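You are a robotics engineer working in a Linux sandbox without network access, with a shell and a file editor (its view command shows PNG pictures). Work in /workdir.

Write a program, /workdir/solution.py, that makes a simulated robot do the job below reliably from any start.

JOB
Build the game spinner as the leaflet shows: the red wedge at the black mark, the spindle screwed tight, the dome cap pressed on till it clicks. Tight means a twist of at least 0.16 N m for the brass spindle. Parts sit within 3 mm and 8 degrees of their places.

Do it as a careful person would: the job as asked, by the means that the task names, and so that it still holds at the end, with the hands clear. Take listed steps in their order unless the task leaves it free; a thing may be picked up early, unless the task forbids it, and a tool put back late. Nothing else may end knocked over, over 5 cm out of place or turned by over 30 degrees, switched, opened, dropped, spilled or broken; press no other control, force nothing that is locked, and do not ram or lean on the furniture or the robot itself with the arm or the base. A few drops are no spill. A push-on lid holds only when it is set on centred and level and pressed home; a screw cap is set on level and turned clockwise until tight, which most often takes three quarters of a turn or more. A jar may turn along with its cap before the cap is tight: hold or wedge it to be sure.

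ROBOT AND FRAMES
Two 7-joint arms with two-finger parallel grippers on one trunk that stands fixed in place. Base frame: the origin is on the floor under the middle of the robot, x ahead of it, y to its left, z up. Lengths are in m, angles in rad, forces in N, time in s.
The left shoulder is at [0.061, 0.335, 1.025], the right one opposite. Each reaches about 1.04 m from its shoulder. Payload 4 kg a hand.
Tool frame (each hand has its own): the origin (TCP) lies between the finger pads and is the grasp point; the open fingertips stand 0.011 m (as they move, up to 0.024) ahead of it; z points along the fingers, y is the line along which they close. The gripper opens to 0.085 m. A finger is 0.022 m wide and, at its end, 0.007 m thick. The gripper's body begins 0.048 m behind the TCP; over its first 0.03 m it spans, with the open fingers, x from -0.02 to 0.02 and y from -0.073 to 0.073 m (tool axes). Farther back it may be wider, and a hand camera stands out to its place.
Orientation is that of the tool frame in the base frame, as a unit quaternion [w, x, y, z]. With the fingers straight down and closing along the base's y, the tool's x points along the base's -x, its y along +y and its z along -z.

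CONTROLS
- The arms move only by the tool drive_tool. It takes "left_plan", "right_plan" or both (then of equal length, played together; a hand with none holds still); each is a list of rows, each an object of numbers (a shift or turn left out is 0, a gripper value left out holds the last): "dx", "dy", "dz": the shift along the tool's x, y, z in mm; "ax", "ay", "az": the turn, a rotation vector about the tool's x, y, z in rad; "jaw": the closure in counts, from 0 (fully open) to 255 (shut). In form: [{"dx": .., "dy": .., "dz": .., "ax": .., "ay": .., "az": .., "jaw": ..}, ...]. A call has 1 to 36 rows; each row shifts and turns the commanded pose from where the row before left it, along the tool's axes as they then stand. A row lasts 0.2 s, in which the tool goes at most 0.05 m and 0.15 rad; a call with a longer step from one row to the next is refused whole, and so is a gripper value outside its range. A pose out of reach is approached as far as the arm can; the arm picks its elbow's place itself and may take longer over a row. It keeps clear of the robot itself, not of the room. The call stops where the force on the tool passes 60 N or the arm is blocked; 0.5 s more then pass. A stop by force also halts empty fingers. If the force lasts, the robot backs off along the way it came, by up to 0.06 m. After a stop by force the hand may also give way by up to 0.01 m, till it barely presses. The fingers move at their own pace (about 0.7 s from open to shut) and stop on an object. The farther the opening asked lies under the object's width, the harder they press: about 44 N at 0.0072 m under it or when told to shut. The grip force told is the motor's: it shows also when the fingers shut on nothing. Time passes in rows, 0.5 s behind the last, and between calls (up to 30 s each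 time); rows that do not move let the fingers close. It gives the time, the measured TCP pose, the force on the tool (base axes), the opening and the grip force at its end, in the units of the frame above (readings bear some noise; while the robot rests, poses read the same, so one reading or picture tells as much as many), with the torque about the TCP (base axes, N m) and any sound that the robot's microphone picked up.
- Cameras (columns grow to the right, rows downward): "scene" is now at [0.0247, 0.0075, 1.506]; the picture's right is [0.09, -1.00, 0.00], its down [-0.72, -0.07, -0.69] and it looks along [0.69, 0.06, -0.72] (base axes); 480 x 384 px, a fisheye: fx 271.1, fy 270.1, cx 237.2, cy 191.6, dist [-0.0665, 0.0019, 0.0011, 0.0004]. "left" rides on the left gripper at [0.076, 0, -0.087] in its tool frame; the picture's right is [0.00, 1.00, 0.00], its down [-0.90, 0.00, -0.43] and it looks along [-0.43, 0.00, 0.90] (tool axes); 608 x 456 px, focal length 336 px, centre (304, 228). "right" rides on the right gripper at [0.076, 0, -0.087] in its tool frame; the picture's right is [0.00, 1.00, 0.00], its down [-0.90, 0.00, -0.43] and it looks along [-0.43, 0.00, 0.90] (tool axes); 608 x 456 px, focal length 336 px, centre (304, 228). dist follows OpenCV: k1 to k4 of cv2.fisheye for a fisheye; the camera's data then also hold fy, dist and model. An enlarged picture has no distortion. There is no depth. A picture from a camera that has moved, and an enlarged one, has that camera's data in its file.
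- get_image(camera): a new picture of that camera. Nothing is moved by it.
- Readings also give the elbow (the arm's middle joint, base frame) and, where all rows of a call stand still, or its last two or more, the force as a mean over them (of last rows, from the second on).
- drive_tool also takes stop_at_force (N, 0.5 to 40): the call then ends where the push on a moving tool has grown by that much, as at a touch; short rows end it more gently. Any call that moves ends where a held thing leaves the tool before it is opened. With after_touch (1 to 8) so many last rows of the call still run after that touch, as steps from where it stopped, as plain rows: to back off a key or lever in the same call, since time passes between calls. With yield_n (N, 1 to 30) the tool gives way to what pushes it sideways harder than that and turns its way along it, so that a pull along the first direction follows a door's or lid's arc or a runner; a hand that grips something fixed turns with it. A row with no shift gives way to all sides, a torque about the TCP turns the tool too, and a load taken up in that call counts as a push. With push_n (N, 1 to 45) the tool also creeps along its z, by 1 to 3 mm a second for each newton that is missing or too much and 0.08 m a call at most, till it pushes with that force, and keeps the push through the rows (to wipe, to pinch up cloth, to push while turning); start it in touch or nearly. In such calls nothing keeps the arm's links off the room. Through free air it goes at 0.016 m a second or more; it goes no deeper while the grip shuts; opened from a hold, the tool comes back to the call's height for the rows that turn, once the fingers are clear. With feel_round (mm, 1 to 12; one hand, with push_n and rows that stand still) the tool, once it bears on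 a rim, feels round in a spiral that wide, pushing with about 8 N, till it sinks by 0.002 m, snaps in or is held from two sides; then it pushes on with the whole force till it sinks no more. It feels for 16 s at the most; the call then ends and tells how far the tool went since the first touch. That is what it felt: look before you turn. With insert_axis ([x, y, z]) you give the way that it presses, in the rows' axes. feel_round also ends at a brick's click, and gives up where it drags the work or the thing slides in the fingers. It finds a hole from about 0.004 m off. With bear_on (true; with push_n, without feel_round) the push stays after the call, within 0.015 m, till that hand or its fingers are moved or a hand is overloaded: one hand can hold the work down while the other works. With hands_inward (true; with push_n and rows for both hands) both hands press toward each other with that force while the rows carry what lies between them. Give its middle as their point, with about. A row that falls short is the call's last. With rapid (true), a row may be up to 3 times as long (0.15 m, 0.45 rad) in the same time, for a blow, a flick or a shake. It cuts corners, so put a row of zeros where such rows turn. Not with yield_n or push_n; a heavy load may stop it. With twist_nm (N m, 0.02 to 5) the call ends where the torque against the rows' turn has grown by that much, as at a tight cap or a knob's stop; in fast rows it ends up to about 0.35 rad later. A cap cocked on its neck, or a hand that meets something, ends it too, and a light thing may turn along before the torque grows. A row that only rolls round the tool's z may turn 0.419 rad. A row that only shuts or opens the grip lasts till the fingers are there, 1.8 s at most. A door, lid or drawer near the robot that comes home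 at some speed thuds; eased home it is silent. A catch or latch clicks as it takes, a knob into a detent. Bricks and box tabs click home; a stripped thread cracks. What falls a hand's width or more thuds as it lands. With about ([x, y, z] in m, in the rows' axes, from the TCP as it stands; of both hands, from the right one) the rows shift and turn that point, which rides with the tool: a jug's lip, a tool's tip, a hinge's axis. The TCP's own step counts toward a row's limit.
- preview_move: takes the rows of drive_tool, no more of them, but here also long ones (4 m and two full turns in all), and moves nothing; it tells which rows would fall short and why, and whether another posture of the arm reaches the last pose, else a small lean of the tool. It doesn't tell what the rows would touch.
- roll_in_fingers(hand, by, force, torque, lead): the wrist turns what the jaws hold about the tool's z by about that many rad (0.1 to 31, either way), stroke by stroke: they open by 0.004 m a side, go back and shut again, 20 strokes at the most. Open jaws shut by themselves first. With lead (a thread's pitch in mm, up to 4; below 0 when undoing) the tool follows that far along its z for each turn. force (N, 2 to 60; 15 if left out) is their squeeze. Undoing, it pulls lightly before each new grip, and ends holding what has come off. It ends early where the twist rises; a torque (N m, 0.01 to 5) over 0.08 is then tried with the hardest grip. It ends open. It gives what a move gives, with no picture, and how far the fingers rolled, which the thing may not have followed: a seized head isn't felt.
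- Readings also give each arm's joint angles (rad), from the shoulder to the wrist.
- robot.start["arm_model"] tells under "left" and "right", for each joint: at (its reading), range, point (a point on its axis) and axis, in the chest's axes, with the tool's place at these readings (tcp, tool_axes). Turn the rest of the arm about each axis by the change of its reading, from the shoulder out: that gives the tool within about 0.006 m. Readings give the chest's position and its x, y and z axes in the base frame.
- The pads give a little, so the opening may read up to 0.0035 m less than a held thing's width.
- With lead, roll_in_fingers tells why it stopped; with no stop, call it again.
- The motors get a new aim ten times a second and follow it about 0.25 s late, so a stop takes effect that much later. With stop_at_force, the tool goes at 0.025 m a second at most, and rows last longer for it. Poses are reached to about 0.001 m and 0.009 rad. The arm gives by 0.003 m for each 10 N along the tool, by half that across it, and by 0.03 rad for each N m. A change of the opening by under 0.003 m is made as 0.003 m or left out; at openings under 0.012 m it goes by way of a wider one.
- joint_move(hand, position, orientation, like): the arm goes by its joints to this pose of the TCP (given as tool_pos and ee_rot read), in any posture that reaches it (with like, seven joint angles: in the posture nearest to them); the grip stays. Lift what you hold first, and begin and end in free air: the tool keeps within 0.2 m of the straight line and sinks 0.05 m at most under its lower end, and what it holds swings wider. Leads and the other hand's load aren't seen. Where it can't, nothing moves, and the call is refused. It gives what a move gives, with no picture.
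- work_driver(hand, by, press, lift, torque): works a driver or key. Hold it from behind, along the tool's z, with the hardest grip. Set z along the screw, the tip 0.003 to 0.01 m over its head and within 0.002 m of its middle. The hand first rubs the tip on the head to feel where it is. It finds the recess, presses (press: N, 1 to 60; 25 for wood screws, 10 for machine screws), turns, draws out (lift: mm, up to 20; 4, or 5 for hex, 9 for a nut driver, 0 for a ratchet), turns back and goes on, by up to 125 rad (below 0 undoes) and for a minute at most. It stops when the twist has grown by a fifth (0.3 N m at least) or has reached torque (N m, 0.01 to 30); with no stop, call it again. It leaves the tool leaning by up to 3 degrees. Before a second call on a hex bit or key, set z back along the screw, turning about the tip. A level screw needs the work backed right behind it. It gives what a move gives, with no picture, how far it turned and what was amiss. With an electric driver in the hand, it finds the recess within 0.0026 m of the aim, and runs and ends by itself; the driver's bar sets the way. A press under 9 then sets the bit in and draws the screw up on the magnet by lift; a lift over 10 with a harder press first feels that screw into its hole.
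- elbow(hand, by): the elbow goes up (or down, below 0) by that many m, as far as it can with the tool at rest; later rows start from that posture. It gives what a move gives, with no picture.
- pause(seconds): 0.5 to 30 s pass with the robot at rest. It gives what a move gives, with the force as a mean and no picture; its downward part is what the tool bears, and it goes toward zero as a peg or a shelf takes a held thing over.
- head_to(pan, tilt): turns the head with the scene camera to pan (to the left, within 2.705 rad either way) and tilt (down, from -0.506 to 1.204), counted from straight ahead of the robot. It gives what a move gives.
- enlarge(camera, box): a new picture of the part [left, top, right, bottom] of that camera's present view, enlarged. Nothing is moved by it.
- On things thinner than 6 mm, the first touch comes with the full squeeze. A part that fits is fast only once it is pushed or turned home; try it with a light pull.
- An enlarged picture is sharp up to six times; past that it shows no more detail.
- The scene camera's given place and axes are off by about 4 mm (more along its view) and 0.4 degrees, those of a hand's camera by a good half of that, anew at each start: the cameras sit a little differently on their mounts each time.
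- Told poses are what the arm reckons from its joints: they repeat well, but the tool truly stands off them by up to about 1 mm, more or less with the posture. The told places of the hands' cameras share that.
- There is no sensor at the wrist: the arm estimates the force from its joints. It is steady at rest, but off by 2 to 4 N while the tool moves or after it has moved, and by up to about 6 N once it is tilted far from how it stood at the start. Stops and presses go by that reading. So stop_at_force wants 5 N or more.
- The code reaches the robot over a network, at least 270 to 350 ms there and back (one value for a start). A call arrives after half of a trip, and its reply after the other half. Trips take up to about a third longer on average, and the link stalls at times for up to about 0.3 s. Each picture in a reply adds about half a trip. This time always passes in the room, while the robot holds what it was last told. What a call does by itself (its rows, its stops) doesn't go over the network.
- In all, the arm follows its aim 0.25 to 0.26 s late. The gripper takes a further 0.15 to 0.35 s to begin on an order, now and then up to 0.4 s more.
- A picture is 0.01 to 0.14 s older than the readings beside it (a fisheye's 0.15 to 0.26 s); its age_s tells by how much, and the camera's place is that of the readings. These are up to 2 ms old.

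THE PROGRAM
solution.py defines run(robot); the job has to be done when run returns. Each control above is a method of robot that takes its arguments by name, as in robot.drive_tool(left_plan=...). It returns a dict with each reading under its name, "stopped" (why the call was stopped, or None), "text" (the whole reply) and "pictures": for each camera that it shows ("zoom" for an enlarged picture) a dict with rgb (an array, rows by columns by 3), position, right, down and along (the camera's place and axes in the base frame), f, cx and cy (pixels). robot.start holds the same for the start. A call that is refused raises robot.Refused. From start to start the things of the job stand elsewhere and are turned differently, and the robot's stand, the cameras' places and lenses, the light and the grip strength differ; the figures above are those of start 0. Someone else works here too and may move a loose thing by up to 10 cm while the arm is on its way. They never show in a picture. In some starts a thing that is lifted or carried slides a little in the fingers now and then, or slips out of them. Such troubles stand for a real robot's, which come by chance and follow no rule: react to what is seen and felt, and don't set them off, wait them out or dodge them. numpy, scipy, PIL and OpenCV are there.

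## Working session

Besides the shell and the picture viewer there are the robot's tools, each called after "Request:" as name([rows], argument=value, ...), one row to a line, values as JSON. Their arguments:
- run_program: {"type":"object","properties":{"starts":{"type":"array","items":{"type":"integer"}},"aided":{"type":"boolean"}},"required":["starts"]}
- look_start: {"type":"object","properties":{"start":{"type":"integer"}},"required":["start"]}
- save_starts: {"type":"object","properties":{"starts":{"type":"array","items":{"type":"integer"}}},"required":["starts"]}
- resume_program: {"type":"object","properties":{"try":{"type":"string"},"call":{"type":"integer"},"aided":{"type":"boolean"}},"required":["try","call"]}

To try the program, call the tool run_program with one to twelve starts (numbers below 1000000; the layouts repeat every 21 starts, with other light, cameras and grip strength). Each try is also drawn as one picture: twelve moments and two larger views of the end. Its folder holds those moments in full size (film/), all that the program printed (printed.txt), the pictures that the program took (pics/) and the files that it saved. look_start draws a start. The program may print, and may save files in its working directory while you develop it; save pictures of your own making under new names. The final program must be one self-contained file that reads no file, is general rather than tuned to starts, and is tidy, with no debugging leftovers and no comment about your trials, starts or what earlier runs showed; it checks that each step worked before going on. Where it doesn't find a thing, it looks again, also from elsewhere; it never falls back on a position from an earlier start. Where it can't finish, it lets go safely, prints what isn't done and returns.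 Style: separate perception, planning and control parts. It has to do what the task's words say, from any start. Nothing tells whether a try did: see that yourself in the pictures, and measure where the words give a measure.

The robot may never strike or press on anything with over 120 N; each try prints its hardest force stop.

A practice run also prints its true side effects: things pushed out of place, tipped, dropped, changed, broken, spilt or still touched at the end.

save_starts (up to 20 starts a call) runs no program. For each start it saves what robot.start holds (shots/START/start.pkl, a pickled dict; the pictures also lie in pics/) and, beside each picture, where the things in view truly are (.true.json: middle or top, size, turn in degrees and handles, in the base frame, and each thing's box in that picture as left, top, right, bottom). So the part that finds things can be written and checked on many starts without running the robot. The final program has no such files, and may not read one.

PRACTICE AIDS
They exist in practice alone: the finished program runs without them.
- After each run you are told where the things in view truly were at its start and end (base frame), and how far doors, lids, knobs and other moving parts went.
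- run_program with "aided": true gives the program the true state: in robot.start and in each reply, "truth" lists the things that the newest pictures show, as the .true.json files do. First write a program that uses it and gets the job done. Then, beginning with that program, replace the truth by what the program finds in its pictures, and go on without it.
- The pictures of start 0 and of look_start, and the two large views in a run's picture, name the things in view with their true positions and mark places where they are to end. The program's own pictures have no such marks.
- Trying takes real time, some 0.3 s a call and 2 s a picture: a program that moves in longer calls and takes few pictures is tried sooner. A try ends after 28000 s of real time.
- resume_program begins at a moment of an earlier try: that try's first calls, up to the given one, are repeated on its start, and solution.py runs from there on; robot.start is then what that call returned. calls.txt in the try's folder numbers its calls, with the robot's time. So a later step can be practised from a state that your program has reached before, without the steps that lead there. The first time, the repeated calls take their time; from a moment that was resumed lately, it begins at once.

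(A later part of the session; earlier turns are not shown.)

```bash
cd /workdir/dev/src; cat p_job.py; cat ../dl.py ../core2.py ../mont.py
```

```text
# --------------------------------------------------------------------------------------
# Control: the job
# --------------------------------------------------------------------------------------

class Setback(Exception):
    """A step went wrong in a way that a fresh look and another try may mend."""


class Unfinished(Exception):
    """The job cannot go on."""


class Job:
    def __init__(self, robot):
        self.robot = robot
        self.arm = Arm(robot, "left")
        self.camera = Camera(robot, self.arm)
        self.scene = None
        self.load = self.held = None    # the part in the fingers, and its pose in the tool's frame
        self.to_do = [f"fit the {part.name}" for part in LEAFLET_ORDER]

    # Moving

    def go(self, goal, gape=None):
        """Takes the hand, with what it holds, over everything on the table to the goal."""
        arm = self.arm
        for _ in range(2):
            first, last = route(self.scene, arm.aim, goal, arm.roll, max(arm.opening, gape or 0), self.load, self.held)
            stopped = arm.move(first, step=0.02) if first.p[2] > arm.aim.p[2] + MM else None
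            arm.gape = arm.gape if gape is None else gape
            stopped = stopped or arm.move(*([last] if last.p[2] > goal.p[2] + MM else []), goal)
            self.check_load()
            if not stopped and np.linalg.norm(arm.pose.p - goal.p) < 0.01 and between(arm.pose.x, goal.x) < 0.1:
                return
            arm.rise(0.03)
        raise Setback("the arm did not get to its goal")

    def check_load(self):
        if self.load and abs(self.arm.opening - self.load.width) > 4 * MM:
            self.scene.loose[self.load] = self.scene.resting(self.load, np.eye(3), self.arm.pose.p)
            self.load = None
            raise Setback("the part is not in the fingers")

    def look_at(self, point, distance, yaw=None, slant=0.3, away_from=None):
        yaw = azimuth(-self.arm.pose.x) if yaw is None else yaw
        goal = viewpoint(self.scene, point, distance, yaw, slant, away_from)
        if goal is None:
            raise Setback("there is no place to look from")
        self.go(goal)

    # Finding

    def park_other_arm(self):
        other = Arm(self.robot, "right")
        other.drive(sweep(other.aim, Pose([0.4, -0.3, 1.12], other.aim.R), 0.04))

    def find_base(self):
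        """Looks for the wheel, from ever new places if need be, then for its mark from above."""
        view = self.camera.wide() if self.scene else self.camera.first
        for x, y in [(0.55, 0.35), (0.55, 0.1), (0.55, 0.6), (0.4, 0.35), (0.6, 0.35)]:
            hub = find_wheel(view, np.arange(0.7, 0.87, 0.012))
            for yaw in () if hub is None else (-0.5, -1.6):
                goal = viewpoint(self.scene or Scene(Pose(hub)), hub, 0.3, yaw, 0.35)
                if goal and not self.arm.move(self.arm.aim.shifted(max(0, goal.p[2] - self.arm.aim.p[2]) * Z), goal):
                    view = self.camera.wide()
                    centre = find_wheel(view, hub[2] + np.arange(-16, 17, 4) * MM, hub)
                    base = None if centre is None else find_mark(view, centre)
                    if base:
                        return view, refine([view], BASE, base, (3, 3, 3, 0, 0, 0.03))
            self.arm.move(Pose([*self.arm.aim.p[:2], 1.08], self.arm.aim.R), Pose([x, y, 1.08], tool_axes(-0.4)))
            view = self.camera.wide()
        raise Unfinished("the spinner's base was not found")

    def set_up(self):
        """Finds the base, and calibrates the camera on it from five sides."""
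        self.park_other_arm()
        view, base = self.find_base()
        self.scene = Scene(base)
        self.camera.balance = white_balance(view, base)
        views = []
        for yaw, slant in ((-0.5, 0.55), (-1.6, 0.25), (-3.1, 0.1), (-4.7, 0.4), (-5.8, 0.25)):
            self.look_at(base.p - 0.03 * heading(yaw), 0.25, yaw, slant)
            views.append(self.camera.wide())
        self.camera.mount, base = calibrate(views, base)
        if np.median([edge_support(view, BASE, base) for view in views]) < 0.6:
            raise Setback("the views of the base do not agree")
        self.scene = Scene(base)
        self.scene.board = refine(views, BOARD, base, (8, 8, 0, 0, 0, 0.03), [(BASE, base)], (10, 6, 3, 1.5))

    def spot(self, parts, thorough):
        """Looks for the parts in a wide picture from here, and closer at each likely place. Gives those not found."""
        scene, view, missing = self.scene, self.camera.wide(), []
        for part in parts:
            near = scene.loose.get(part, scene.base).p
            for point in sightings(view, scene, part, near, thorough):
                merit, pose = recognise(self.camera.close_up(point, part.shape.radius + 0.025), scene, part, point, 0.015)
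                if merit > BORNE_OUT:
                    scene.loose[part] = pose
                    break
            else:
                missing.append(part)
        return missing

    def survey(self, parts, thorough=False):
        """Looks over the board, the table before it and the strip behind it until the parts are found."""
        stations = [(0, 0.21, 0.36, -5.9), (0, -0.21, 0.36, -5.9), (-0.29, -0.12, 0.4, -5.9), (-0.29, 0.17, 0.4, -5.9),
                    (0.14, 0, 0.28, -5.9), (-0.12, 0, 0.3, -4.7), (-0.42, -0.1, 0.34, -4.2), (-0.42, 0.2, 0.34, -3.1),
                    (0.14, 0.2, 0.28, -1.6), (0.14, -0.2, 0.28, -1.6), (0, 0, 0.3, -3.1), (-0.22, -0.2, 0.3, -1.6)]
        for x, y, distance, yaw in stations if thorough else stations[:6]:
            if parts:
                with suppress(Setback):
                    self.look_at(self.scene.board([x, y, BOARD_TOP]), distance, yaw, 0.25)
                    parts = self.spot(parts, thorough)
        return parts

    def measure(self, part):
        """The part's pose from close by, if it lies about where it was last seen; else None."""
        scene, point = self.scene, self.scene.loose[part](part.shape.middle)
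        self.look_at(point, 0.22)
        first = self.camera.close_up(point, part.shape.radius + 0.025)
        merit, pose = max(fit_loose([first], scene, part, scene.loose[part]),
                          recognise(first, scene, part, point, 0.02), key=lambda fit: fit[0])
        if merit > BORNE_OUT and pose.tilt > 1e-3:
            point = pose(part.shape.middle)
            self.look_at(point, 0.22, azimuth(-self.arm.pose.x), 0.3, first.camera.p)
            second = self.camera.close_up(point, part.shape.radius + 0.025)
            merit, pose = fit_pair(first, second, scene, part, pose)
        return pose if merit > BORNE_OUT else None

    def locate(self, part):
        """The loose part's exact pose: where it was, else close by, else anywhere on the table."""
        pose = self.measure(part) if part in self.scene.loose else None
        if pose is None and part in self.scene.loose:
            self.look_at(self.scene.loose[part].p, 0.34, slant=0.2)
            pose = None if self.spot([part], True) else self.measure(part)
        if pose is None:
            self.scene.loose.pop(part, None)
            pose = None if self.survey([part], True) else self.measure(part)
        if pose is None:
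            raise Setback(f"the {part.name} was not found")
        self.scene.loose[part] = pose
        return pose

    def update_base(self, view):
        hidden_by = [(self.load.shape, view.tool @ self.held)] if self.load else []
        base = fit_base(view, self.scene, hidden_by)
        if base is None:
            _, base = self.find_base()
        self.scene.base = base

    def is_seated(self, part):
        """Looks from where the hand is whether the part sits in its place."""
        scene = self.scene
        self.update_base(self.camera.wide())
        seat_pose = scene.seat(part).shifted(0 if part in scene.fitted else part.travel * Z)
        view = self.camera.close_up(seat_pose(part.shape.middle), part.shape.radius + 0.012)
        merit, pose = fit_seated(view, scene, part, seat_pose)
        if merit > BORNE_OUT and part not in scene.fitted:
            scene.loose[part] = pose
        return merit > BORNE_OUT and sits(part, pose, seat_pose)

    # Handling

    def pick(self, part, transfer):
        arm, scene = self.arm, self.scene
        tool = transfer.source @ transfer.held.inverse()
        lift = transfer.source(part.shape.corners)[:, 2].max() - tool(hand(part.gape).corners)[:, 2].min() + 0.014
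        self.go(tool.shifted(lift * Z), part.gape)
        view = self.camera.close_up(transfer.source(part.shape.middle), part.shape.radius + 0.012)
        source = fit_again(view, scene, part, transfer.source)
        if source is None:
            raise Setback("the part is no longer where it was")
        scene.loose[part] = source
        tool = source @ transfer.held.inverse()
        arm.move(tool.shifted(lift * Z))
        if arm.lower(tool, 8) and arm.pose.p[2] > tool.p[2] + 1.5 * MM:
            arm.rise(lift)
            raise Setback("the fingers met something on their way down")
        self.load, self.held = part, centred(part, arm.pose.inverse() @ source)
        arm.open_to(0)
        if abs(arm.opening - part.width) > 3 * MM:
            self.load = None
            arm.open_to(part.gape)
            raise Setback("the fingers did not close on the part")
        arm.rise(0.015)
        self.check_load()

    def measure_held(self):
        part = self.load
        view = self.camera.close_up((self.arm.pose @ self.held)(part.shape.middle), part.shape.radius + 0.01)
        held = fit_held(view, part, self.held)
        self.held = held or self.held
        return held is not None

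    def release(self):
        part, self.load = self.load, None
        self.scene.loose[part] = self.arm.pose @ self.held
        self.arm.open_to(part.gape)
        tips = self.arm.pose(hand(part.gape).corners)[:, 2].min()
        self.arm.rise(max(0.02, self.scene.loose[part](part.shape.corners)[:, 2].max() - tips + 0.015))

    def insert(self, goal):
        """Lines the held part up over its seat by sight and lowers it. Gives True if it went all the way."""
        arm, scene, part = self.arm, self.scene, self.load
        above = (part.entry - part.seat.p[2] - part.travel + 6 * MM) * Z
        self.go((goal @ self.held.inverse()).shifted(above + 4 * MM * Z))
        for attempt in range(4):
            if not self.measure_held():
                return False
            self.update_base(self.camera.wide())
            goal = nearest_turn(part, scene.seat(part).shifted(part.travel * Z), goal)
            tool = goal @ self.held.inverse()
            if not (within_reach(tool, 0) and has_room(part, goal, self.held, obstacles(scene, part), 0.3 * MM)):
                return False
            if np.linalg.norm(flat(tool.p - arm.pose.p)) > 0.01 or between(tool.z, arm.pose.z) > 0.1:
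                self.go(tool.shifted(above + 4 * MM * Z))
                continue
            arm.line_up(tool.shifted(above), self.held(flat(part.grip_point)))
            arm.lower(arm.aim.shifted(-above - 3 * MM * Z), 6 + 3 * attempt)
            self.check_load()
            if arm.pose.p[2] < tool.p[2] + 1.8 * MM:
                return True
            arm.rise(tool.p[2] + above[2] + 4 * MM - arm.pose.p[2])
            self.check_load()
        return False

    def set_down(self, goal=None):
        """Puts the held part on the table, at the goal or upright at a free spot."""
        arm, scene, part = self.arm, self.scene, self.load
        if goal is None:
            now = arm.pose @ self.held
            goals = [scene.resting(part, axes, spot) for tilt in (swing(now.z, Z), np.eye(3))
                     for spot in free_spots(scene, part, now.p) for axes in [turn(yaw * Z) @ tilt @ now.R for yaw in YAWS[::6]]]
            goal = find_place(part, self.held, goals, obstacles(scene, part)[1:], 0.05) or goals[0]
        self.go((goal @ self.held.inverse()).shifted(0.015 * Z))
        self.measure_held()
        tool = goal @ self.held.inverse()
        arm.move(tool.shifted(0.012 * Z))
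        arm.lower(tool.shifted(-0.01 * Z))
        self.release()

    def fit(self, part):
        """Brings the part to its seat, starting afresh from wherever a setback leaves it."""
        problem = None
        for _ in range(8):
            try:
                if self.load:
                    self.set_down()
                pose = self.locate(part)
                if not sits(part, pose, self.scene.seat(part).shifted(part.travel * Z)):
                    transfer = plan_transfer(self.scene, part, pose)
                    if transfer is None:
                        raise Setback("the fingers cannot get at it")
                    self.pick(part, transfer)
                    if not transfer.seating:
                        self.set_down(transfer.goal)
                        continue
                    if not self.insert(transfer.goal):
                        raise Setback("it did not go into its place")
                    self.release()
                if self.is_seated(part):
                    del self.scene.loose[part]
                    self.scene.fitted.append(part)
                    return
            except Setback as setback:
                problem = setback
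        raise Unfinished(f"the {part.name} could not be fitted: {problem}")

    def over_the_pin(self, height):
        """The upright tool pose on the spindle's axis that is easiest to reach."""
        return max((Pose(self.scene.base(height * Z), tool_axes(yaw)) for yaw in YAWS), key=lambda tool: (
            round(ease_of_reach(tool), 1), -abs(arm_posture(tool)[3] - self.arm.roll)))

    def tighten_spindle(self):
        arm = self.arm
        tool = self.over_the_pin(SPINDLE.seat.p[2] + SPINDLE.travel + 0.03)
        self.go(tool.shifted(0.075 * Z), SPINDLE.gape)
        self.update_base(self.camera.wide())
        tool = Pose(self.scene.base.p + (tool.p - self.scene.base.p)[2] * Z, tool.R)
        arm.move(tool.shifted(0.075 * Z), tool.shifted(0.03 * Z))
        arm.lower(tool, 8)
        in_a_row = 0
        for _ in range(9):
            in_a_row = in_a_row + 1 if arm.screw(TIGHTENING_TORQUE) else 0
            if in_a_row == 2:
                break
        arm.rise(0.06)
        if in_a_row < 2 or not self.is_seated(SPINDLE):
            raise Unfinished("the spindle did not screw down tight")

    def press_cap(self):
        arm, top = self.arm, CAP.seat.p[2] + CAP.travel + CAP.shape.high[2]
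        for force in (20, 32, 45):
            if "snap" in arm.sounds:
                return
            tool = self.over_the_pin(top + fingertip_reach(0))
            self.go(tool.shifted(0.02 * Z), 0)
            arm.line_up(tool.shifted(5 * MM * Z), fingertip_reach(0) * Z)
            arm.lower(arm.aim.shifted(-9 * MM * Z))
            arm.push(force)
            arm.rise(0.02)
        if "snap" not in arm.sounds:
            raise Unfinished("the dome cap did not click")

    def build(self):
        self.set_up()
        self.survey([*WEDGES, ARROW, SPINDLE, CAP, BUSH, COLLAR])
        for part in LEAFLET_ORDER:
            self.arm.sounds = ""
            self.fit(part)
            if part is SPINDLE:
                self.tighten_spindle()
            if part is CAP:
                self.press_cap()
            self.to_do.pop(0)

    def withdraw(self):
        if self.load:
            with suppress(Setback):
                self.set_down()
        self.arm.gape = FULL_OPENING
        self.arm.rise(max(0.02, 1.0 - self.arm.pose.p[2]))


def run(robot):
    job = Job(robot)
    try:
        job.build()
    except (Unfinished, Setback, robot.Refused) as problem:
        print(f"Stopped: {problem}. Not done: {', '.join(job.to_do)}.")
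    job.withdraw()
"""dev: load a logged run"""
import pickle,glob,cv2,json,numpy as np
def load(d):
    log=pickle.load(open(d+'/log.pkl','rb'))
    files=sorted(f for f in glob.glob(d+'/pics/*.png') if not f.split('/')[-1].startswith('000'))
    out=[];tag=None;k=0;last=log[0][3]
    for n,name,kw,r in log:
        if name=='note': tag=kw; continue
        if 'left_opening' in r: last=r
        if name=='start':
            for c,p in r['pictures'].items(): p['rgb']=cv2.imread(d+'/pics/000_%s.png'%c)[:,:,::-1].copy()
            continue
        for c,p in r['pictures'].items():
            if 'png' in p: p['rgb']=cv2.imdecode(np.frombuffer(p['png'],np.uint8),1)
            else: p['rgb']=cv2.imread(files[k])[:,:,::-1].copy()
            k+=1
            out.append(dict(tag=tag,n=n,pic=p,last=last,truth={t['name']:t for t in r.get('truth',[])}))
    return log,out
def draw(view,items,scale=2,crop=None):
    im=cv2.resize(np.clip(view.rgb,0,255).astype(np.uint8)[:,:,::-1],None,fx=scale,fy=scale,interpolation=cv2.INTER_CUBIC).copy()
    for px,col in items:
        for u in px: cv2.circle(im,tuple(np.round(((u+0.5)*scale-0.5)*16).astype(int)),14,col,-1,cv2.LINE_AA,4)
    return im
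import sys,os,glob
_d='/workdir/dev/src/'
_skip=('m_arm0.py',)
exec(compile(''.join(open(_d+f).read() for f in ['a_head.py','b_shapes.py','c_parts.py','k_kin.py','d_fit.py']+[f for f in ('e_find.py','f_plan.py','m_arm.py','n_eye.py','p_job.py') if os.path.exists(_d+f)]),'solution_src','exec'))
from dl import *; from mont import mont
np.set_printoptions(precision=3,suppress=True,linewidth=200)
TN={'spindle':'brass spindle','bush':'nylon bush','arrow':'spinner arrow','collar':'top collar','dome cap':'dome cap'}
def tname(p): return TN.get(p.name,p.name.replace(' wedge',' game wedge'))
def start_truth(s):
    th={}
    for k in (s%21,s%21+21):
        for f in glob.glob(f'/workdir/shots/{k}/pics/*.true.json'):
            for t in json.load(open(f))['things']: th[t['name']]=t
    if s%21==19: th['nylon bush']=dict(centre=[0.805,0.286,0.755],yaw=0,tilt=0)
    return th
def true_base(th):
    b=th['spinner base']; yaw=np.radians(b['yaw']+90)
    return Pose(np.array(b['centre'])+0.01*heading(yaw)+[0,0,0.001],turn(yaw*Z))
def true_pose(part,th):
    t=th[tname(part)]; R=turn(np.radians(t['yaw']+(90 if part.kind=='wedge' else 0))*Z)
    return Pose(np.array(t['centre'])-R@part.shape.middle,R)
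def show(view,items=(),scale=1,text=None):
    im=np.clip(view.tone*190,0,255).astype(np.uint8)[:,:,::-1]
    im=cv2.resize(im,None,fx=scale,fy=scale,interpolation=cv2.INTER_CUBIC).copy()
    for it in items:
        px=Outline(view,it[0],it[1]).pixels
        for u in px: cv2.circle(im,tuple(np.round(((u+0.5)*scale-0.5)*16).astype(int)),12,it[2] if len(it)>2 else (0,255,0),-1,cv2.LINE_AA,4)
    return im
import sys,cv2,numpy as np
def mont(files,out,cols=3,scale=1.0,labels=None):
    ims=[cv2.imread(f) if isinstance(f,str) else f for f in files]
    h=max(i.shape[0] for i in ims); w=max(i.shape[1] for i in ims)
    rows=(len(ims)+cols-1)//cols
    M=np.zeros((rows*h,cols*w,3),np.uint8)
    for k,i in enumerate(ims):
        r,c=divmod(k,cols); M[r*h:r*h+i.shape[0],c*w:c*w+i.shape[1]]=i
        lab=labels[k] if labels else (files[k][-28:] if isinstance(files[k],str) else '')
        cv2.putText(M,str(lab),(c*w+4,r*h+16),0,0.5,(0,0,0),3); cv2.putText(M,str(lab),(c*w+4,r*h+16),0,0.5,(0,255,255),1)
    if scale!=1: M=cv2.resize(M,None,fx=scale,fy=scale,interpolation=cv2.INTER_AREA if scale<1 else cv2.INTER_CUBIC)
    cv2.imwrite(out,M)
if __name__=='__main__':
    mont(sys.argv[4:],sys.argv[1],int(sys.argv[2]),float(sys.argv[3]))
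```

```bash
cd /workdir/runs/014_start0; ls; ls pics | wc -l; cat printed.txt; sed -n '135,260p' events.txt | cut -c1-190 | grep -v fit_base | head -120
```

```text
calls.txt
events.txt
film
film.png
log.pkl
pics
printed.txt
solution.py
410
144 red wedge insert: the part is not in the fingers
218 pink wedge pick: the part is no longer where it was
276 bush pick: the part is no longer where it was
297 bush locate: the bush was not found
364 collar locate: the collar was not found
395 collar locate: the collar was not found
416 collar locate: the collar was not found
433 collar locate: the collar was not found
473 collar locate: the collar was not found
Stopped: the collar could not be fitted: the collar was not found. Not done: fit the collar, fit the dome cap.
cpu 115 s
 176     fit_held ['orange wedge'] -> P([64.   2.9 33.4] z[ 0.  0. -1.] y-177.2) (0.0s)
 179   line_up [] -> None tool P([659.  324.9 829.8] z[-0.01 -0.   -1.  ] y47.6) open 14.0
 180   lower [] -> True tool P([659.4 324.7 819.6] z[-0. -0. -1.] y47.5) open 14.0
 182     fit_held ['orange wedge'] -> P([64.   3.2 33.2] z[ 0.    0.01 -1.  ] y-177.0) (0.0s)
 187   line_up [] -> None tool P([657.9 326.3 831.5] z[ 0.03 -0.04 -1.  ] y48.0) open 14.0
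 188   lower [] -> False tool P([658.2 326.1 817.1] z[ 0.03 -0.04 -1.  ] y48.1) open 14.0
 188   insert [] -> True tool P([658.2 326.1 817.1] z[ 0.03 -0.04 -1.  ] y48.1) open 14.0
 192     fit_seated ['orange wedge'] -> (0.822, P([703.4 370.2 783.5] z[-0.01  0.01  1.  ] y-135.3)) (0.0s)
 192   is_seated ['orange wedge'] -> True tool P([657.9 326.  848.6] z[ 0.03 -0.04 -1.  ] y48.0) open 25.9
 192 ==== blue wedge
 195     fit_loose ['blue wedge'] -> (0.972, P([733.6 542.1 762.3] z[-0.  0.  1.] y-0.2)) (0.0s)
 195     recognise ['blue wedge'] -> (0.972, P([733.6 542.1 762.3] z[-0.  0.  1.] y-0.2)) (0.3s)
 197     fit_pair ['blue wedge'] -> (0.872, P([733.4 541.9 761. ] z[0. 0. 1.] y-0.1)) (0.9s)
 197   locate ['blue wedge'] -> P([733.4 541.9 761. ] z[0. 0. 1.] y-0.1) tool P([728.  521.  883.9] z[ 0.39  0.13 -0.91] y18.3) open 25.9
 197     plan_transfer ['blue wedge'] -> T(src P([733.4 541.9 761. ] z[0. 0. 1.] y-0.1) held P([-67.3  16.6  18.8] z[ 0.24  0.   -0.97] y-15.4) goal P([703.8 370.1 783. ] z[0. 0. 1.] y-90.2)
 199     fit_again ['blue wedge'] -> P([733.5 542.3 761.1] z[-0.  0.  1.] y-0.2) (0.0s)
 201   lower [] -> False tool P([796.3 542.9 795.7] z[ 0.24 -0.07 -0.97] y-15.0) open 25.9
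 203   pick ['blue wedge'] -> None tool P([796.6 542.6 810.8] z[ 0.24 -0.07 -0.97] y-15.2) open 14.0
 206     fit_held ['blue wedge'] -> P([-66.6  16.7  19.4] z[ 0.24 -0.   -0.97] y-15.4) (0.0s)
 209   line_up [] -> None tool P([705.3 308.4 832.4] z[-0.08 -0.23 -0.97] y-104.8) open 14.0
 210   lower [] -> False tool P([704.8 308.1 818.4] z[-0.07 -0.24 -0.97] y-104.7) open 14.0
 210   insert [] -> True tool P([704.8 308.1 818.4] z[-0.07 -0.24 -0.97] y-104.7) open 14.0
 214     fit_seated ['blue wedge'] -> (0.923, P([704.1 370.5 783.5] z[0.01 0.01 1.  ] y-90.3)) (0.0s)
 214   is_seated ['blue wedge'] -> True tool P([704.9 308.6 848.5] z[-0.07 -0.24 -0.97] y-104.9) open 26.5
 214 ==== pink wedge
 216     fit_loose ['pink wedge'] -> (0.947, P([628.5 198.5 760.8] z[0. 0. 1.] y-0.1)) (0.1s)
 216     recognise ['pink wedge'] -> (0.948, P([628.5 198.5 760.8] z[0. 0. 1.] y-0.1)) (0.4s)
 216   locate ['pink wedge'] -> P([628.5 198.5 760.8] z[0. 0. 1.] y-0.1) tool P([689.7 211.  899.5] z[ 0.    0.03 -1.  ] y-105.0) open 26.5
 216     plan_transfer ['pink wedge'] -> T(src P([628.5 198.5 760.8] z[0. 0. 1.] y-0.1) held P([61.8 16.6 34.3] z[ 0.  0. -1.] y-165.0) goal P([704.1 370.7 782.7] z[0. 0. 1.] y-44.9) True) (
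 218     fit_again ['pink wedge'] -> None (0.0s)
 218 !! pick: the part is no longer where it was
 220     fit_loose ['pink wedge'] -> (0.000, P([628.5 198.  760.1] z[0. 0. 1.] y0.1)) (0.1s)
 220     recognise ['pink wedge'] -> (0.148, P([707.4 226.3 760.1] z[0. 0. 1.] y-125.6)) (0.4s)
 223     recognise ['pink wedge'] -> (0.733, P([593.6 164.5 760.2] z[0. 0. 1.] y-4.4)) (0.4s)
 223   spot [] -> () tool P([ 630.   198.8 1002.3] z[-0.07 -0.02 -1.  ] y-164.9) open 25.9
 225     fit_loose ['pink wedge'] -> (0.703, P([593.8 165.7 760.6] z[0. 0. 1.] y-5.1)) (0.1s)
 225     recognise ['pink wedge'] -> (0.724, P([593.8 165.6 760.7] z[0. 0. 1.] y-5.1)) (0.4s)
 225   locate ['pink wedge'] -> P([593.8 165.6 760.7] z[0. 0. 1.] y-5.1) tool P([664.2 163.6 898.4] z[ 0.03  0.01 -1.  ] y-164.8) open 26.5
 225     plan_transfer ['pink wedge'] -> T(src P([593.8 165.6 760.7] z[0. 0. 1.] y-5.1) held P([61.8 16.6 34.3] z[ 0.  0. -1.] y-165.0) goal P([704.1 370.7 782.7] z[0. 0. 1.] y-44.9) True) (
 227     fit_again ['pink wedge'] -> P([593.7 165.7 760.8] z[-0. -0.  1.] y-5.3) (0.0s)
 229   lower [] -> False tool P([657.6 159.8 795.1] z[ 0.  0. -1.] y-170.2) open 25.9
 231   pick ['pink wedge'] -> None tool P([657.3 160.2 810.2] z[ 0.01  0.   -1.  ] y-170.2) open 14.0
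 235     fit_held ['pink wedge'] -> P([61.5 16.4 34. ] z[-0.  0. -1.] y-165.0) (0.0s)
 238   line_up [] -> None tool P([749.  324.9 831. ] z[ 0.01  0.02 -1.  ] y150.1) open 14.0
 239   lower [] -> False tool P([748.9 324.9 817.2] z[ 0.01  0.01 -1.  ] y150.0) open 14.0
 239   insert [] -> True tool P([748.9 324.9 817.2] z[ 0.01  0.01 -1.  ] y150.0) open 14.0
 243     fit_seated ['pink wedge'] -> (0.000, P([704.4 370.7 782.7] z[-0. -0.  1.] y-45.2)) (0.0s)
 243   is_seated ['pink wedge'] -> False tool P([748.8 325.1 846.3] z[ 0.01  0.01 -1.  ] y150.1) open 25.9
 245     fit_loose ['pink wedge'] -> (0.826, P([703.9 370.9 782.7] z[-0.  0.  1.] y-45.2)) (0.1s)
 245     recognise ['pink wedge'] -> (0.826, P([703.9 370.9 782.7] z[-0.  0.  1.] y-45.2)) (0.3s)
 247     fit_pair ['pink wedge'] -> (0.641, P([703.5 371.  784.9] z[ 0.01 -0.01  1.  ] y-45.2)) (0.7s)
 247   locate ['pink wedge'] -> P([703.5 371.  784.9] z[ 0.01 -0.01  1.  ] y-45.2) tool P([741.6 316.8 921.1] z[-0.01 -0.03 -1.  ] y75.2) open 25.9
 249     fit_seated ['pink wedge'] -> (0.785, P([703.3 369.5 781.6] z[-0.    0.02  1.  ] y-44.7)) (0.0s)
 249   is_seated ['pink wedge'] -> True tool P([741.6 316.8 921.1] z[-0.01 -0.03 -1.  ] y75.2) open 25.9
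 249 ==== green wedge
 251     fit_loose ['green wedge'] -> (0.799, P([734.6 101.9 759.6] z[0. 0. 1.] y-0.1)) (0.1s)
 251     recognise ['green wedge'] -> (0.816, P([734.5 101.9 759.7] z[0. 0. 1.] y-0.1)) (0.4s)
 251   locate ['green wedge'] -> P([734.5 101.9 759.7] z[0. 0. 1.] y-0.1) tool P([779.3 123.  897.5] z[ 0.16 -0.28 -0.95] y120.2) open 25.9
 251     plan_transfer ['green wedge'] -> T(src P([734.5 101.9 759.7] z[0. 0. 1.] y-0.1) held P([-51.3  45.3  22.8] z[ 0.24  0.   -0.97] y-45.9) goal P([703.9 370.3 782.8] z[0. 0. 1.] y-0.2)
 253     fit_again ['green wedge'] -> P([733.5 102.8 759.8] z[-0. -0.  1.] y0.1) (0.0s)
 255   lower [] -> False tool P([796.8 103.7 794.6] z[ 0.17 -0.17 -0.97] y-45.0) open 25.9
 257   pick ['green wedge'] -> None tool P([796.4 104.1 808.4] z[ 0.17 -0.17 -0.97] y-45.0) open 14.0
 260     fit_held ['green wedge'] -> P([-49.8  45.2  25.8] z[ 0.19  0.01 -0.98] y-46.0) (0.0s)
 265   line_up [] -> None tool P([765.9 370.4 831.5] z[ 0.15 -0.13 -0.98] y-45.6) open 14.0
 266   lower [] -> False tool P([766.7 370.4 817.7] z[ 0.15 -0.13 -0.98] y-45.7) open 14.0
 266   insert [] -> True tool P([766.7 370.4 817.7] z[ 0.15 -0.13 -0.98] y-45.7) open 14.0
 270     fit_seated ['green wedge'] -> (0.888, P([703.6 369.7 783.2] z[-0.01  0.01  1.  ] y-0.3)) (0.0s)
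 270   is_seated ['green wedge'] -> True tool P([765.2 370.3 848.8] z[ 0.15 -0.14 -0.98] y-45.7) open 26.5
 270 ==== bush
 272     fit_loose ['bush'] -> (0.096, P([871.6 297.  758.3] z[0.78 0.   0.63] y-0.3)) (0.0s)
 272     recognise ['bush'] -> (0.671, P([882.4 312.9 762.2] z[1.   0.04 0.03] y-5.6)) (0.2s)
 274     fit_pair ['bush'] -> (0.549, P([882.  312.2 770.3] z[1.   0.05 0.03] y1.8)) (0.5s)
 274   locate ['bush'] -> P([882.  312.2 770.3] z[1.   0.05 0.03] y1.8) tool P([811.4 334.6 948.6] z[ 0.4  -0.11 -0.91] y-15.4) open 26.5
 274     plan_transfer ['bush'] -> T(src P([892.  312.7 770.6] z[-1.   -0.05 -0.03] y86.9) held P([11.9  0.  25. ] z[-0.79  0.   -0.62] y180.0) goal P([703.7 370.5 814.7] z[0. 0. 1.] y59.8) 
 276     fit_again ['bush'] -> None (0.0s)
 276 !! pick: the part is no longer where it was
 278     fit_loose ['bush'] -> (0.502, P([882.4 311.9 770.8] z[ 1.    0.05 -0.01] y-169.4)) (0.0s)
 278     recognise ['bush'] -> (0.663, P([894.2 325.7 761.4] z[-0.13  0.99  0.04] y94.5)) (0.3s)
 280     fit_pair ['bush'] -> (0.239, P([896.1 313.6 763.5] z[-0.01  1.   -0.07] y-72.3)) (0.5s)
 283     recognise ['bush'] -> (0.463, P([885.1 272.  761.5] z[1.   0.02 0.01] y-3.1)) (0.3s)
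 284     recognise ['bush'] -> (0.465, P([883.2 203.6 762. ] z[1.   0.03 0.06] y-1.5)) (0.2s)
 285     recognise ['bush'] -> (0.307, P([772.8 303.3 795.3] z[ 0.67 -0.74 -0.06] y132.0)) (0.2s)
 286     recognise ['bush'] -> (0.608, P([871.6 440.8 761.3] z[0.99 0.05 0.09] y-2.9)) (0.2s)
 286   spot [] -> () tool P([810.1 324.2 999.8] z[ 0.36 -0.06 -0.93] y-9.6) open 36.4
 288     fit_loose ['bush'] -> (0.358, P([872.3 440.8 761.9] z[ 1.    0.05 -0.01] y-136.5)) (0.0s)
 288     recognise ['bush'] -> (0.634, P([875.3 453.4 761.7] z[1.   0.05 0.  ] y-13.6)) (0.2s)
 290     fit_pair ['bush'] -> (0.236, P([889.7 462.8 760.4] z[0.35 0.93 0.07] y73.3)) (0.5s)
 293     recognise ['bush'] -> (0.386, P([601.5 395.7 793.4] z[ 0.92 -0.11  0.39] y11.9)) (0.3s)
 294     recognise ['bush'] -> (0.547, P([609.7 354.9 794.9] z[-0.98 -0.2  -0.03] y11.1)) (0.2s)
 294   spot [] -> () tool P([ 651.2  575.4 1015.9] z[ 0.12  0.02 -0.99] y-173.0) open 36.4
 297     fit_loose ['bush'] -> (0.164, P([609.8 354.7 795.4] z[-0.98 -0.19 -0.08] y9.6)) (0.0s)
 297     recognise ['bush'] -> (0.309, P([596.3 370.9 794. ] z[ 0.96 -0.01  0.28] y1.6)) (0.2s)
 297 !! locate: the bush was not found
 299     fit_loose ['bush'] -> (0.176, P([610.  354.8 795.5] z[-0.97 -0.2  -0.11] y12.2)) (0.0s)
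 299     recognise ['bush'] -> (0.296, P([596.6 373.2 793.8] z[ 0.96 -0.04  0.28] y5.2)) (0.2s)
 302     recognise ['bush'] -> (0.300, P([619.4 307.7 794.6] z[0.7 0.7 0.1] y51.0)) (0.3s)
 303     recognise ['bush'] -> (0.440, P([651.7 449.5 793.9] z[-0.49  0.87  0.01] y121.3)) (0.3s)
 304     recognise ['bush'] -> (0.970, P([536.3 343.  760.2] z[-0.67  0.    0.74] y-155.2)) (0.3s)
 304   spot [] -> () tool P([ 611.3  354.8 1036.7] z[-0.06 -0.03 -1.  ] y-157.9) open 36.4
 306     fit_loose ['bush'] -> (0.970, P([536.  342.5 759.1] z[-0.67  0.01  0.74] y-154.5)) (0.0s)
 306     recognise ['bush'] -> (0.977, P([536.  342.5 759. ] z[-0.67  0.01  0.74] y156.2)) (0.3s)
 309     fit_pair ['bush'] -> (0.976, P([536.5 342.7 757.8] z[-0.67  0.01  0.74] y-153.5)) (0.6s)
 309   locate ['bush'] -> P([536.5 342.7 757.8] z[-0.67  0.01  0.74] y-153.5) tool P([543.2 334.  888.3] z[ 0.02 -0.01 -1.  ] y142.3) open 36.4
 309     plan_transfer ['bush'] -> T(src P([536.5 342.7 757.8] z[-0.67  0.01  0.74] y26.5) held P([-5.5  0.  27.2] z[ 0.5   0.   -0.87] y180.0) goal P([703.7 370.5 814.7] z[0. 0. 1.] y104.8)
 311     fit_again ['bush'] -> P([536.3 342.6 758. ] z[-0.67  0.01  0.74] y26.7) (0.0s)
 313   lower [] -> False tool P([525.  345.2 783.1] z[ 0.23 -0.18 -0.96] y-162.5) open 36.4
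 315   pick ['bush'] -> None tool P([524.7 345.7 798.2] z[ 0.23 -0.19 -0.95] y-162.4) open 23.9
 319     fit_held ['bush'] -> P([-5.7  0.  26.8] z[ 0.5   0.   -0.86] y179.7) (0.0s)
 322   line_up [] -> None tool P([701.7 379.3 891. ] z[ 0.12 -0.49 -0.86] y-75.2) open 23.9
 323   lower [] -> False tool P([702.  379.2 841.6] z[ 0.13 -0.49 -0.86] y-75.5) open 23.9
 323   insert [] -> True tool P([702.  379.2 841.6] z[ 0.13 -0.49 -0.86] y-75.5) open 23.9
 327     fit_seated ['bush'] -> (1.000, P([703.6 371.1 815.7] z[0. 0. 1.] y-0.1)) (0.0s)
 327   is_seated ['bush'] -> True tool P([701.4 379.5 862.6] z[ 0.12 -0.49 -0.86] y-75.2) open 36.4
 327 ==== arrow
```

```bash
cd /workdir/runs/014_start0; sed -n '1,45p' events.txt | cut -c1-170 | grep -v fit_base; echo ...; sed -n '260,400p' events.txt | cut -c1-170 | grep -v fit_base | head -70; ls pics | head -12
```

```text
   1     find_wheel [] -> [700.7 366.4 784. ] (1.4s)
   3     find_wheel [] -> [704.  367.7 780. ] (0.2s)
   3     find_mark [] -> P([704.  367.7 780. ] z[0. 0. 1.] y0.0) (0.0s)
   3   find_base [] -> (., P([703.3 368.5 780. ] z[0. 0. 1.] y0.0)) tool P([682.7 375.9 985.4] z[ 0.07 -0.04 -1.  ] y151.3) open 85.1
  13     calibrate [] -> (P([ 76.2   1.8 -89.5] z[-0.43  0.    0.9 ] y90.1), P([704.6 370.3 783.6] z[0. 0. 1.] y-0.0)) (0.8s)
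  13   set_up [] -> None tool P([687.1 360.  933.3] z[-0.02 -0.01 -1.  ] y-152.2) open 85.1
  17     recognise ['purple wedge'] -> (0.928, P([734.2 638.1 760.1] z[0. 0. 1.] y-0.2)) (0.4s)
  18     recognise ['red wedge'] -> (0.926, P([628.4 542.1 760.7] z[0. 0. 1.] y-0.1)) (0.3s)
  19     recognise ['orange wedge'] -> (0.933, P([628.8 638.4 760.4] z[0. 0. 1.] y-0.2)) (0.4s)
  20     recognise ['blue wedge'] -> (0.708, P([733.9 541.9 760.2] z[0. 0. 1.] y-0.1)) (0.3s)
  21     recognise ['arrow'] -> (0.854, P([579.6 592.3 760.6] z[0. 0. 1.] y-90.1)) (0.3s)
  22     recognise ['spindle'] -> (0.123, P([891.2 697.2 764. ] z[-0.18  0.95  0.27] y112.8)) (0.5s)
  23     recognise ['dome cap'] -> (0.450, P([657.  553.2 771.3] z[ 0.27 -0.96  0.04] y-84.2)) (0.4s)
  24     recognise ['dome cap'] -> (0.406, P([715.9 520.2 776.4] z[-0.9   0.23 -0.38] y-13.0)) (0.4s)
  25     recognise ['bush'] -> (0.579, P([871.9 297.3 758.3] z[0.74 0.   0.68] y-0.1)) (0.2s)
  26     recognise ['collar'] -> (0.686, P([870.2 381.8 757.1] z[0.72 0.05 0.69] y-2.3)) (0.2s)
  26   spot [] -> (yellow wedge, teal wedge, pink wedge, green wedge, spindle, dome cap) tool P([ 651.5  574.6 1015.7] z[ 0.12  0.01 -0.99] y-173.2) open 85.1
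  30     recognise ['yellow wedge'] -> (0.783, P([628.6 102.  760.3] z[0. 0. 1.] y-0.1)) (0.3s)
  31     recognise ['teal wedge'] -> (0.916, P([733.9 198.5 760.2] z[0. 0. 1.] y-0.2)) (0.3s)
  32     recognise ['pink wedge'] -> (0.921, P([628.6 198.4 760.5] z[0. 0. 1.] y-0.2)) (0.4s)
  33     recognise ['green wedge'] -> (0.871, P([733.8 102.  760.2] z[0. 0. 1.] y-0.1)) (0.4s)
  34     recognise ['spindle'] -> (0.897, P([579.5 220.6 760.7] z[0. 0. 1.] y-0.3)) (0.6s)
  35     recognise ['dome cap'] -> (0.554, P([717.8 541.9 776.2] z[-0.87 -0.22 -0.43] y13.7)) (0.4s)
  35   spot [] -> () tool P([ 653.6  141.  1015.6] z[ 0.11  0.05 -0.99] y-158.1) open 85.1
  35 ==== spindle
  37     fit_loose ['spindle'] -> (0.873, P([579.8 220.3 760.7] z[0. 0. 1.] y-0.5)) (0.1s)
  37     recognise ['spindle'] -> (0.872, P([579.8 220.3 760.7] z[0. 0. 1.] y-0.3)) (0.5s)
  37   locate ['spindle'] -> P([579.8 220.3 760.7] z[0. 0. 1.] y-0.5) tool P([591.4 225.8 920.6] z[ 0.02  0.01 -1.  ] y-158.0) open 85.1
  37     plan_transfer ['spindle'] -> T(src P([579.8 220.3 760.7] z[0. 0. 1.] y14.5) held P([ 0.  0. 26.] z[ 0.  0. -1.] y180.0) goal P([704.6 370.3 798.6] z[0. 0. 1.] y3
  39     fit_again ['spindle'] -> P([580.  220.4 760.7] z[ 0. -0.  1.] y14.5) (0.0s)
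  42   lower [] -> False tool P([580.3 220.2 786.5] z[ 0. -0. -1.] y-165.6) open 38.3
  44   pick ['spindle'] -> None tool P([579.6 220.5 801.3] z[ 0. -0. -1.] y-165.6) open 25.9
  47     fit_held ['spindle'] -> P([-0.1 -0.  26.2] z[-0.01 -0.   -1.  ] y179.9) (0.0s)
  52   line_up [] -> None tool P([703.8 371.1 837. ] z[ 0.05 -0.01 -1.  ] y-150.1) open 25.9
  53   lower [] -> False tool P([703.8 370.  824.7] z[ 0.04 -0.   -1.  ] y-150.0) open 25.9
  53   insert [] -> True tool P([703.8 370.  824.7] z[ 0.04 -0.   -1.  ] y-150.0) open 25.9
  57     fit_seated ['spindle'] -> (0.854, P([703.8 370.3 798.6] z[-0.  0.  1.] y-0.1)) (0.0s)
  57   is_seated ['spindle'] -> True tool P([703.3 370.8 905.3] z[ 0.04 -0.01 -1.  ] y-150.0) open 38.3
  61   lower [] -> False tool P([703.7 370.5 827.9] z[-0. -0. -1.] y-134.7) open 38.3
  62   screw [] -> False tool P([704.6 370.5 825.7] z[-0.01 -0.01 -1.  ] y-102.7) open 41.2
  63   screw [] -> False tool P([704.7 370.5 823.1] z[-0.01 -0.01 -1.  ] y-69.8) open 40.9
  64   screw [] -> False tool P([704.9 370.3 820.7] z[-0.01 -0.02 -1.  ] y-37.6) open 40.3
...
 327 ==== arrow
 330     fit_loose ['arrow'] -> (0.873, P([579.5 592.4 760.5] z[0. 0. 1.] y-90.1)) (0.1s)
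 330     recognise ['arrow'] -> (0.874, P([579.5 592.4 760.5] z[0. 0. 1.] y-90.1)) (0.3s)
 330   locate ['arrow'] -> P([579.5 592.4 760.5] z[0. 0. 1.] y-90.1) tool P([576.1 604.9 892.2] z[-0.01  0.02 -1.  ] y-75.2) open 36.4
 330     plan_transfer ['arrow'] -> T(src P([579.5 592.4 760.5] z[0. 0. 1.] y-90.1) held P([-0.   0.  25.3] z[ 0.  0. -1.] y-180.0) goal P([703.5 370.7 824.6] z[0. 0. 1.]
 332     fit_again ['arrow'] -> P([579.4 592.1 760.7] z[ 0. -0.  1.] y-90.1) (0.0s)
 334   lower [] -> False tool P([579.  592.2 785.1] z[-0. -0. -1.] y90.1) open 36.4
 336   pick ['arrow'] -> None tool P([579.6 592.2 800.8] z[-0. -0. -1.] y89.6) open 24.8
 339     fit_held ['arrow'] -> P([-0.2  0.  24.8] z[-0.  0. -1.] y179.8) (0.0s)
 342   line_up [] -> None tool P([704.3 370.  888.9] z[-0.02  0.02 -1.  ] y89.7) open 24.8
 343   lower [] -> True tool P([704.7 369.7 850.2] z[-0.02  0.02 -1.  ] y89.7) open 24.8
 343   insert [] -> True tool P([704.7 369.7 850.2] z[-0.02  0.02 -1.  ] y89.7) open 24.8
 347     fit_seated ['arrow'] -> (0.897, P([704.3 369.8 824.9] z[-0.01 -0.    1.  ] y-90.2)) (0.0s)
 347   is_seated ['arrow'] -> True tool P([704.3 369.5 877.3] z[-0.02  0.02 -1.  ] y89.7) open 37.6
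 347 ==== collar
 350     fit_loose ['collar'] -> (0.085, P([869.9 381.7 757.2] z[0.73 0.05 0.68] y-2.4)) (0.0s)
 350     recognise ['collar'] -> (0.354, P([870.2 378.3 760.1] z[ 1.    0.02 -0.  ] y-163.7)) (0.3s)
 353     recognise ['collar'] -> (0.507, P([872.3 432.  759.9] z[0.99 0.05 0.1 ] y-2.9)) (0.3s)
 353   spot [] -> () tool P([806.9 345.7 988. ] z[ 0.32  0.18 -0.93] y29.6) open 37.6
 355     fit_loose ['collar'] -> (0.296, P([872.7 432.1 760.2] z[ 1.    0.05 -0.01] y-135.0)) (0.0s)
 355     recognise ['collar'] -> (0.607, P([867.7 421.1 760.1] z[1.   0.03 0.01] y-2.8)) (0.2s)
 357     fit_pair ['collar'] -> (0.210, P([867.7 420.8 756.1] z[1.   0.05 0.02] y-3.7)) (0.6s)
 360     recognise ['collar'] -> (0.566, P([612.7 425.2 792.9] z[ 0.79 -0.43  0.44] y-21.5)) (0.2s)
 360   spot [] -> () tool P([ 651.9  575.2 1015.9] z[ 0.12  0.01 -0.99] y-173.2) open 37.6
 362     fit_loose ['collar'] -> (0.507, P([612.7 425.5 793.3] z[ 0.83 -0.46  0.32] y-18.1)) (0.0s)
 362     recognise ['collar'] -> (0.556, P([611.4 423.2 793. ] z[ 0.85 -0.44  0.3 ] y-21.8)) (0.3s)
 364     fit_pair ['collar'] -> (0.473, P([614.  422.6 785.7] z[ 0.83 -0.49  0.26] y-13.7)) (0.5s)
 364 !! locate: the collar was not found
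 366     fit_loose ['collar'] -> (0.516, P([613.  425.  793.4] z[ 0.82 -0.47  0.32] y-16.0)) (0.0s)
 366     recognise ['collar'] -> (0.567, P([613.2 425.4 793.2] z[ 0.85 -0.46  0.25] y-18.7)) (0.3s)
 368     fit_pair ['collar'] -> (0.506, P([614.7 422.3 783.2] z[ 0.83 -0.49  0.26] y-13.8)) (0.5s)
 368   locate ['collar'] -> P([614.7 422.3 783.2] z[ 0.83 -0.49  0.26] y-13.8) tool P([609.2 413.1 920.1] z[-0.01 -0.03 -1.  ] y51.8) open 37.6
 368     plan_transfer ['collar'] -> None (9.0s)
 370     fit_loose ['collar'] -> (0.000, P([615.3 421.8 783.6] z[ 0.86 -0.48  0.18] y-10.4)) (0.0s)
 370     recognise ['collar'] -> (0.444, P([629.6 444.8 793.2] z[ 0.66 -0.76  0.  ] y-54.4)) (0.2s)
 373     recognise ['collar'] -> (0.622, P([626.1 426.3 793.3] z[-0.82  0.57 -0.01] y-40.3)) (0.3s)
 373   spot [] -> () tool P([ 613.4  420.7 1024.6] z[ 0.05  0.06 -1.  ] y51.9) open 37.6
 375     fit_loose ['collar'] -> (0.545, P([626.1 426.1 793.3] z[-0.83  0.56  0.01] y152.1)) (0.0s)
 375     recognise ['collar'] -> (0.447, P([613.3 423.  793.7] z[ 0.89 -0.45 -0.05] y158.6)) (0.2s)
 377     fit_pair ['collar'] -> (0.527, P([625.3 425.2 784.5] z[-0.83  0.56  0.02] y148.0)) (0.5s)
 377   locate ['collar'] -> P([625.3 425.2 784.5] z[-0.83  0.56  0.02] y148.0) tool P([609.1 430.6 919. ] z[-0.02  0.01 -1.  ] y-8.4) open 37.6
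 377     plan_transfer ['collar'] -> None (9.2s)
 379     fit_loose ['collar'] -> (0.000, P([625.  424.8 784.3] z[-0.82  0.56  0.11] y145.9)) (0.0s)
 379     recognise ['collar'] -> (0.325, P([625.4 424.8 792.1] z[-0.84  0.44  0.31] y158.4)) (0.2s)
 382     recognise ['collar'] -> (0.481, P([635.2 448.2 793.8] z[ 0.66 -0.74 -0.13] y132.3)) (0.3s)
 383     recognise ['collar'] -> (0.377, P([640.3 452.6 793.5] z[ 0.65 -0.75 -0.12] y133.2)) (0.2s)
 384     recognise ['collar'] -> (0.629, P([590.4 374.4 792.6] z[-0.95  0.    0.32] y-179.6)) (0.2s)
 384   spot [] -> () tool P([ 623.9  425.4 1026.1] z[ 0.07 -0.01 -1.  ] y-8.4) open 37.6
 386     fit_loose ['collar'] -> (0.621, P([590.4 373.2 792.6] z[-0.95  0.    0.31] y-179.7)) (0.0s)
 386     recognise ['collar'] -> (0.626, P([590.5 368.9 792.9] z[-0.95  0.    0.31] y-179.2)) (0.2s)
 388     fit_pair ['collar'] -> (0.068, P([592.3 376.9 791.9] z[ 1.   -0.06 -0.04] y-167.3)) (0.5s)
 391     recognise ['collar'] -> (0.522, P([612.6 425.9 793.1] z[ 0.79 -0.43  0.43] y-21.1)) (0.2s)
 391   spot [] -> () tool P([ 651.1  574.9 1015.2] z[ 0.12  0.01 -0.99] y-173.2) open 37.6
 393     fit_loose ['collar'] -> (0.449, P([613.  426.4 794.4] z[ 0.82 -0.46  0.35] y-18.7)) (0.0s)
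 393     recognise ['collar'] -> (0.570, P([611.4 423.  792.7] z[ 0.84 -0.44  0.31] y-22.0)) (0.2s)
 395     fit_pair ['collar'] -> (0.365, P([613.8 422.8 786.3] z[ 0.84 -0.47  0.25] y-15.8)) (0.5s)
 395 !! locate: the collar was not found
 397     fit_loose ['collar'] -> (0.468, P([612.8 425.7 794. ] z[ 0.81 -0.46  0.35] y-17.7)) (0.0s)
 397     recognise ['collar'] -> (0.598, P([615.6 429.6 794. ] z[ 0.83 -0.5   0.26] y-11.6)) (0.2s)
 399     fit_pair ['collar'] -> (0.477, P([617.3 427.1 783.9] z[ 0.81 -0.52  0.26] y-8.2)) (0.5s)
 402     recognise ['collar'] -> (0.495, P([617.5 430.2 793.7] z[ 0.89 -0.45 -0.  ] y165.0)) (0.2s)
 403     recognise ['collar'] -> (0.340, P([587.3 375.6 792.3] z[-0.93  0.01  0.36] y-179.2)) (0.2s)
 404     recognise ['collar'] -> (0.508, P([614.4 425.1 793.3] z[ 0.89 -0.46  0.01] y-16.0)) (0.2s)
 404   spot [] -> () tool P([ 611.3  424.3 1035. ] z[ 0.05  0.06 -1.  ] y51.5) open 37.6
 406     fit_loose ['collar'] -> (0.511, P([614.8 424.9 792.8] z[ 0.87 -0.49 -0.02] y150.7)) (0.0s)
 406     recognise ['collar'] -> (0.536, P([630.4 445.1 793.2] z[ 0.68 -0.74  0.05] y-47.4)) (0.2s)
 408     fit_pair ['collar'] -> (0.390, P([630.1 443.6 786.7] z[ 0.71 -0.7   0.08] y-51.9)) (0.5s)
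 411     recognise ['collar'] -> (0.588, P([614.2 429.1 793.5] z[ 0.83 -0.42  0.36] y-23.1)) (0.2s)
 411   spot [] -> () tool P([ 651.5  575.3 1016.2] z[ 0.12  0.02 -0.99] y-173.1) open 37.6
 413     fit_loose ['collar'] -> (0.582, P([614.8 429.3 794.1] z[ 0.81 -0.5   0.3 ] y-12.5)) (0.0s)
000_left.json
000_left.png
000_right.json
000_right.png
000_scene.json
000_scene.png
004_left.json
004_left.png
006_left.json
006_left.png
009_left.json
009_left.png
```

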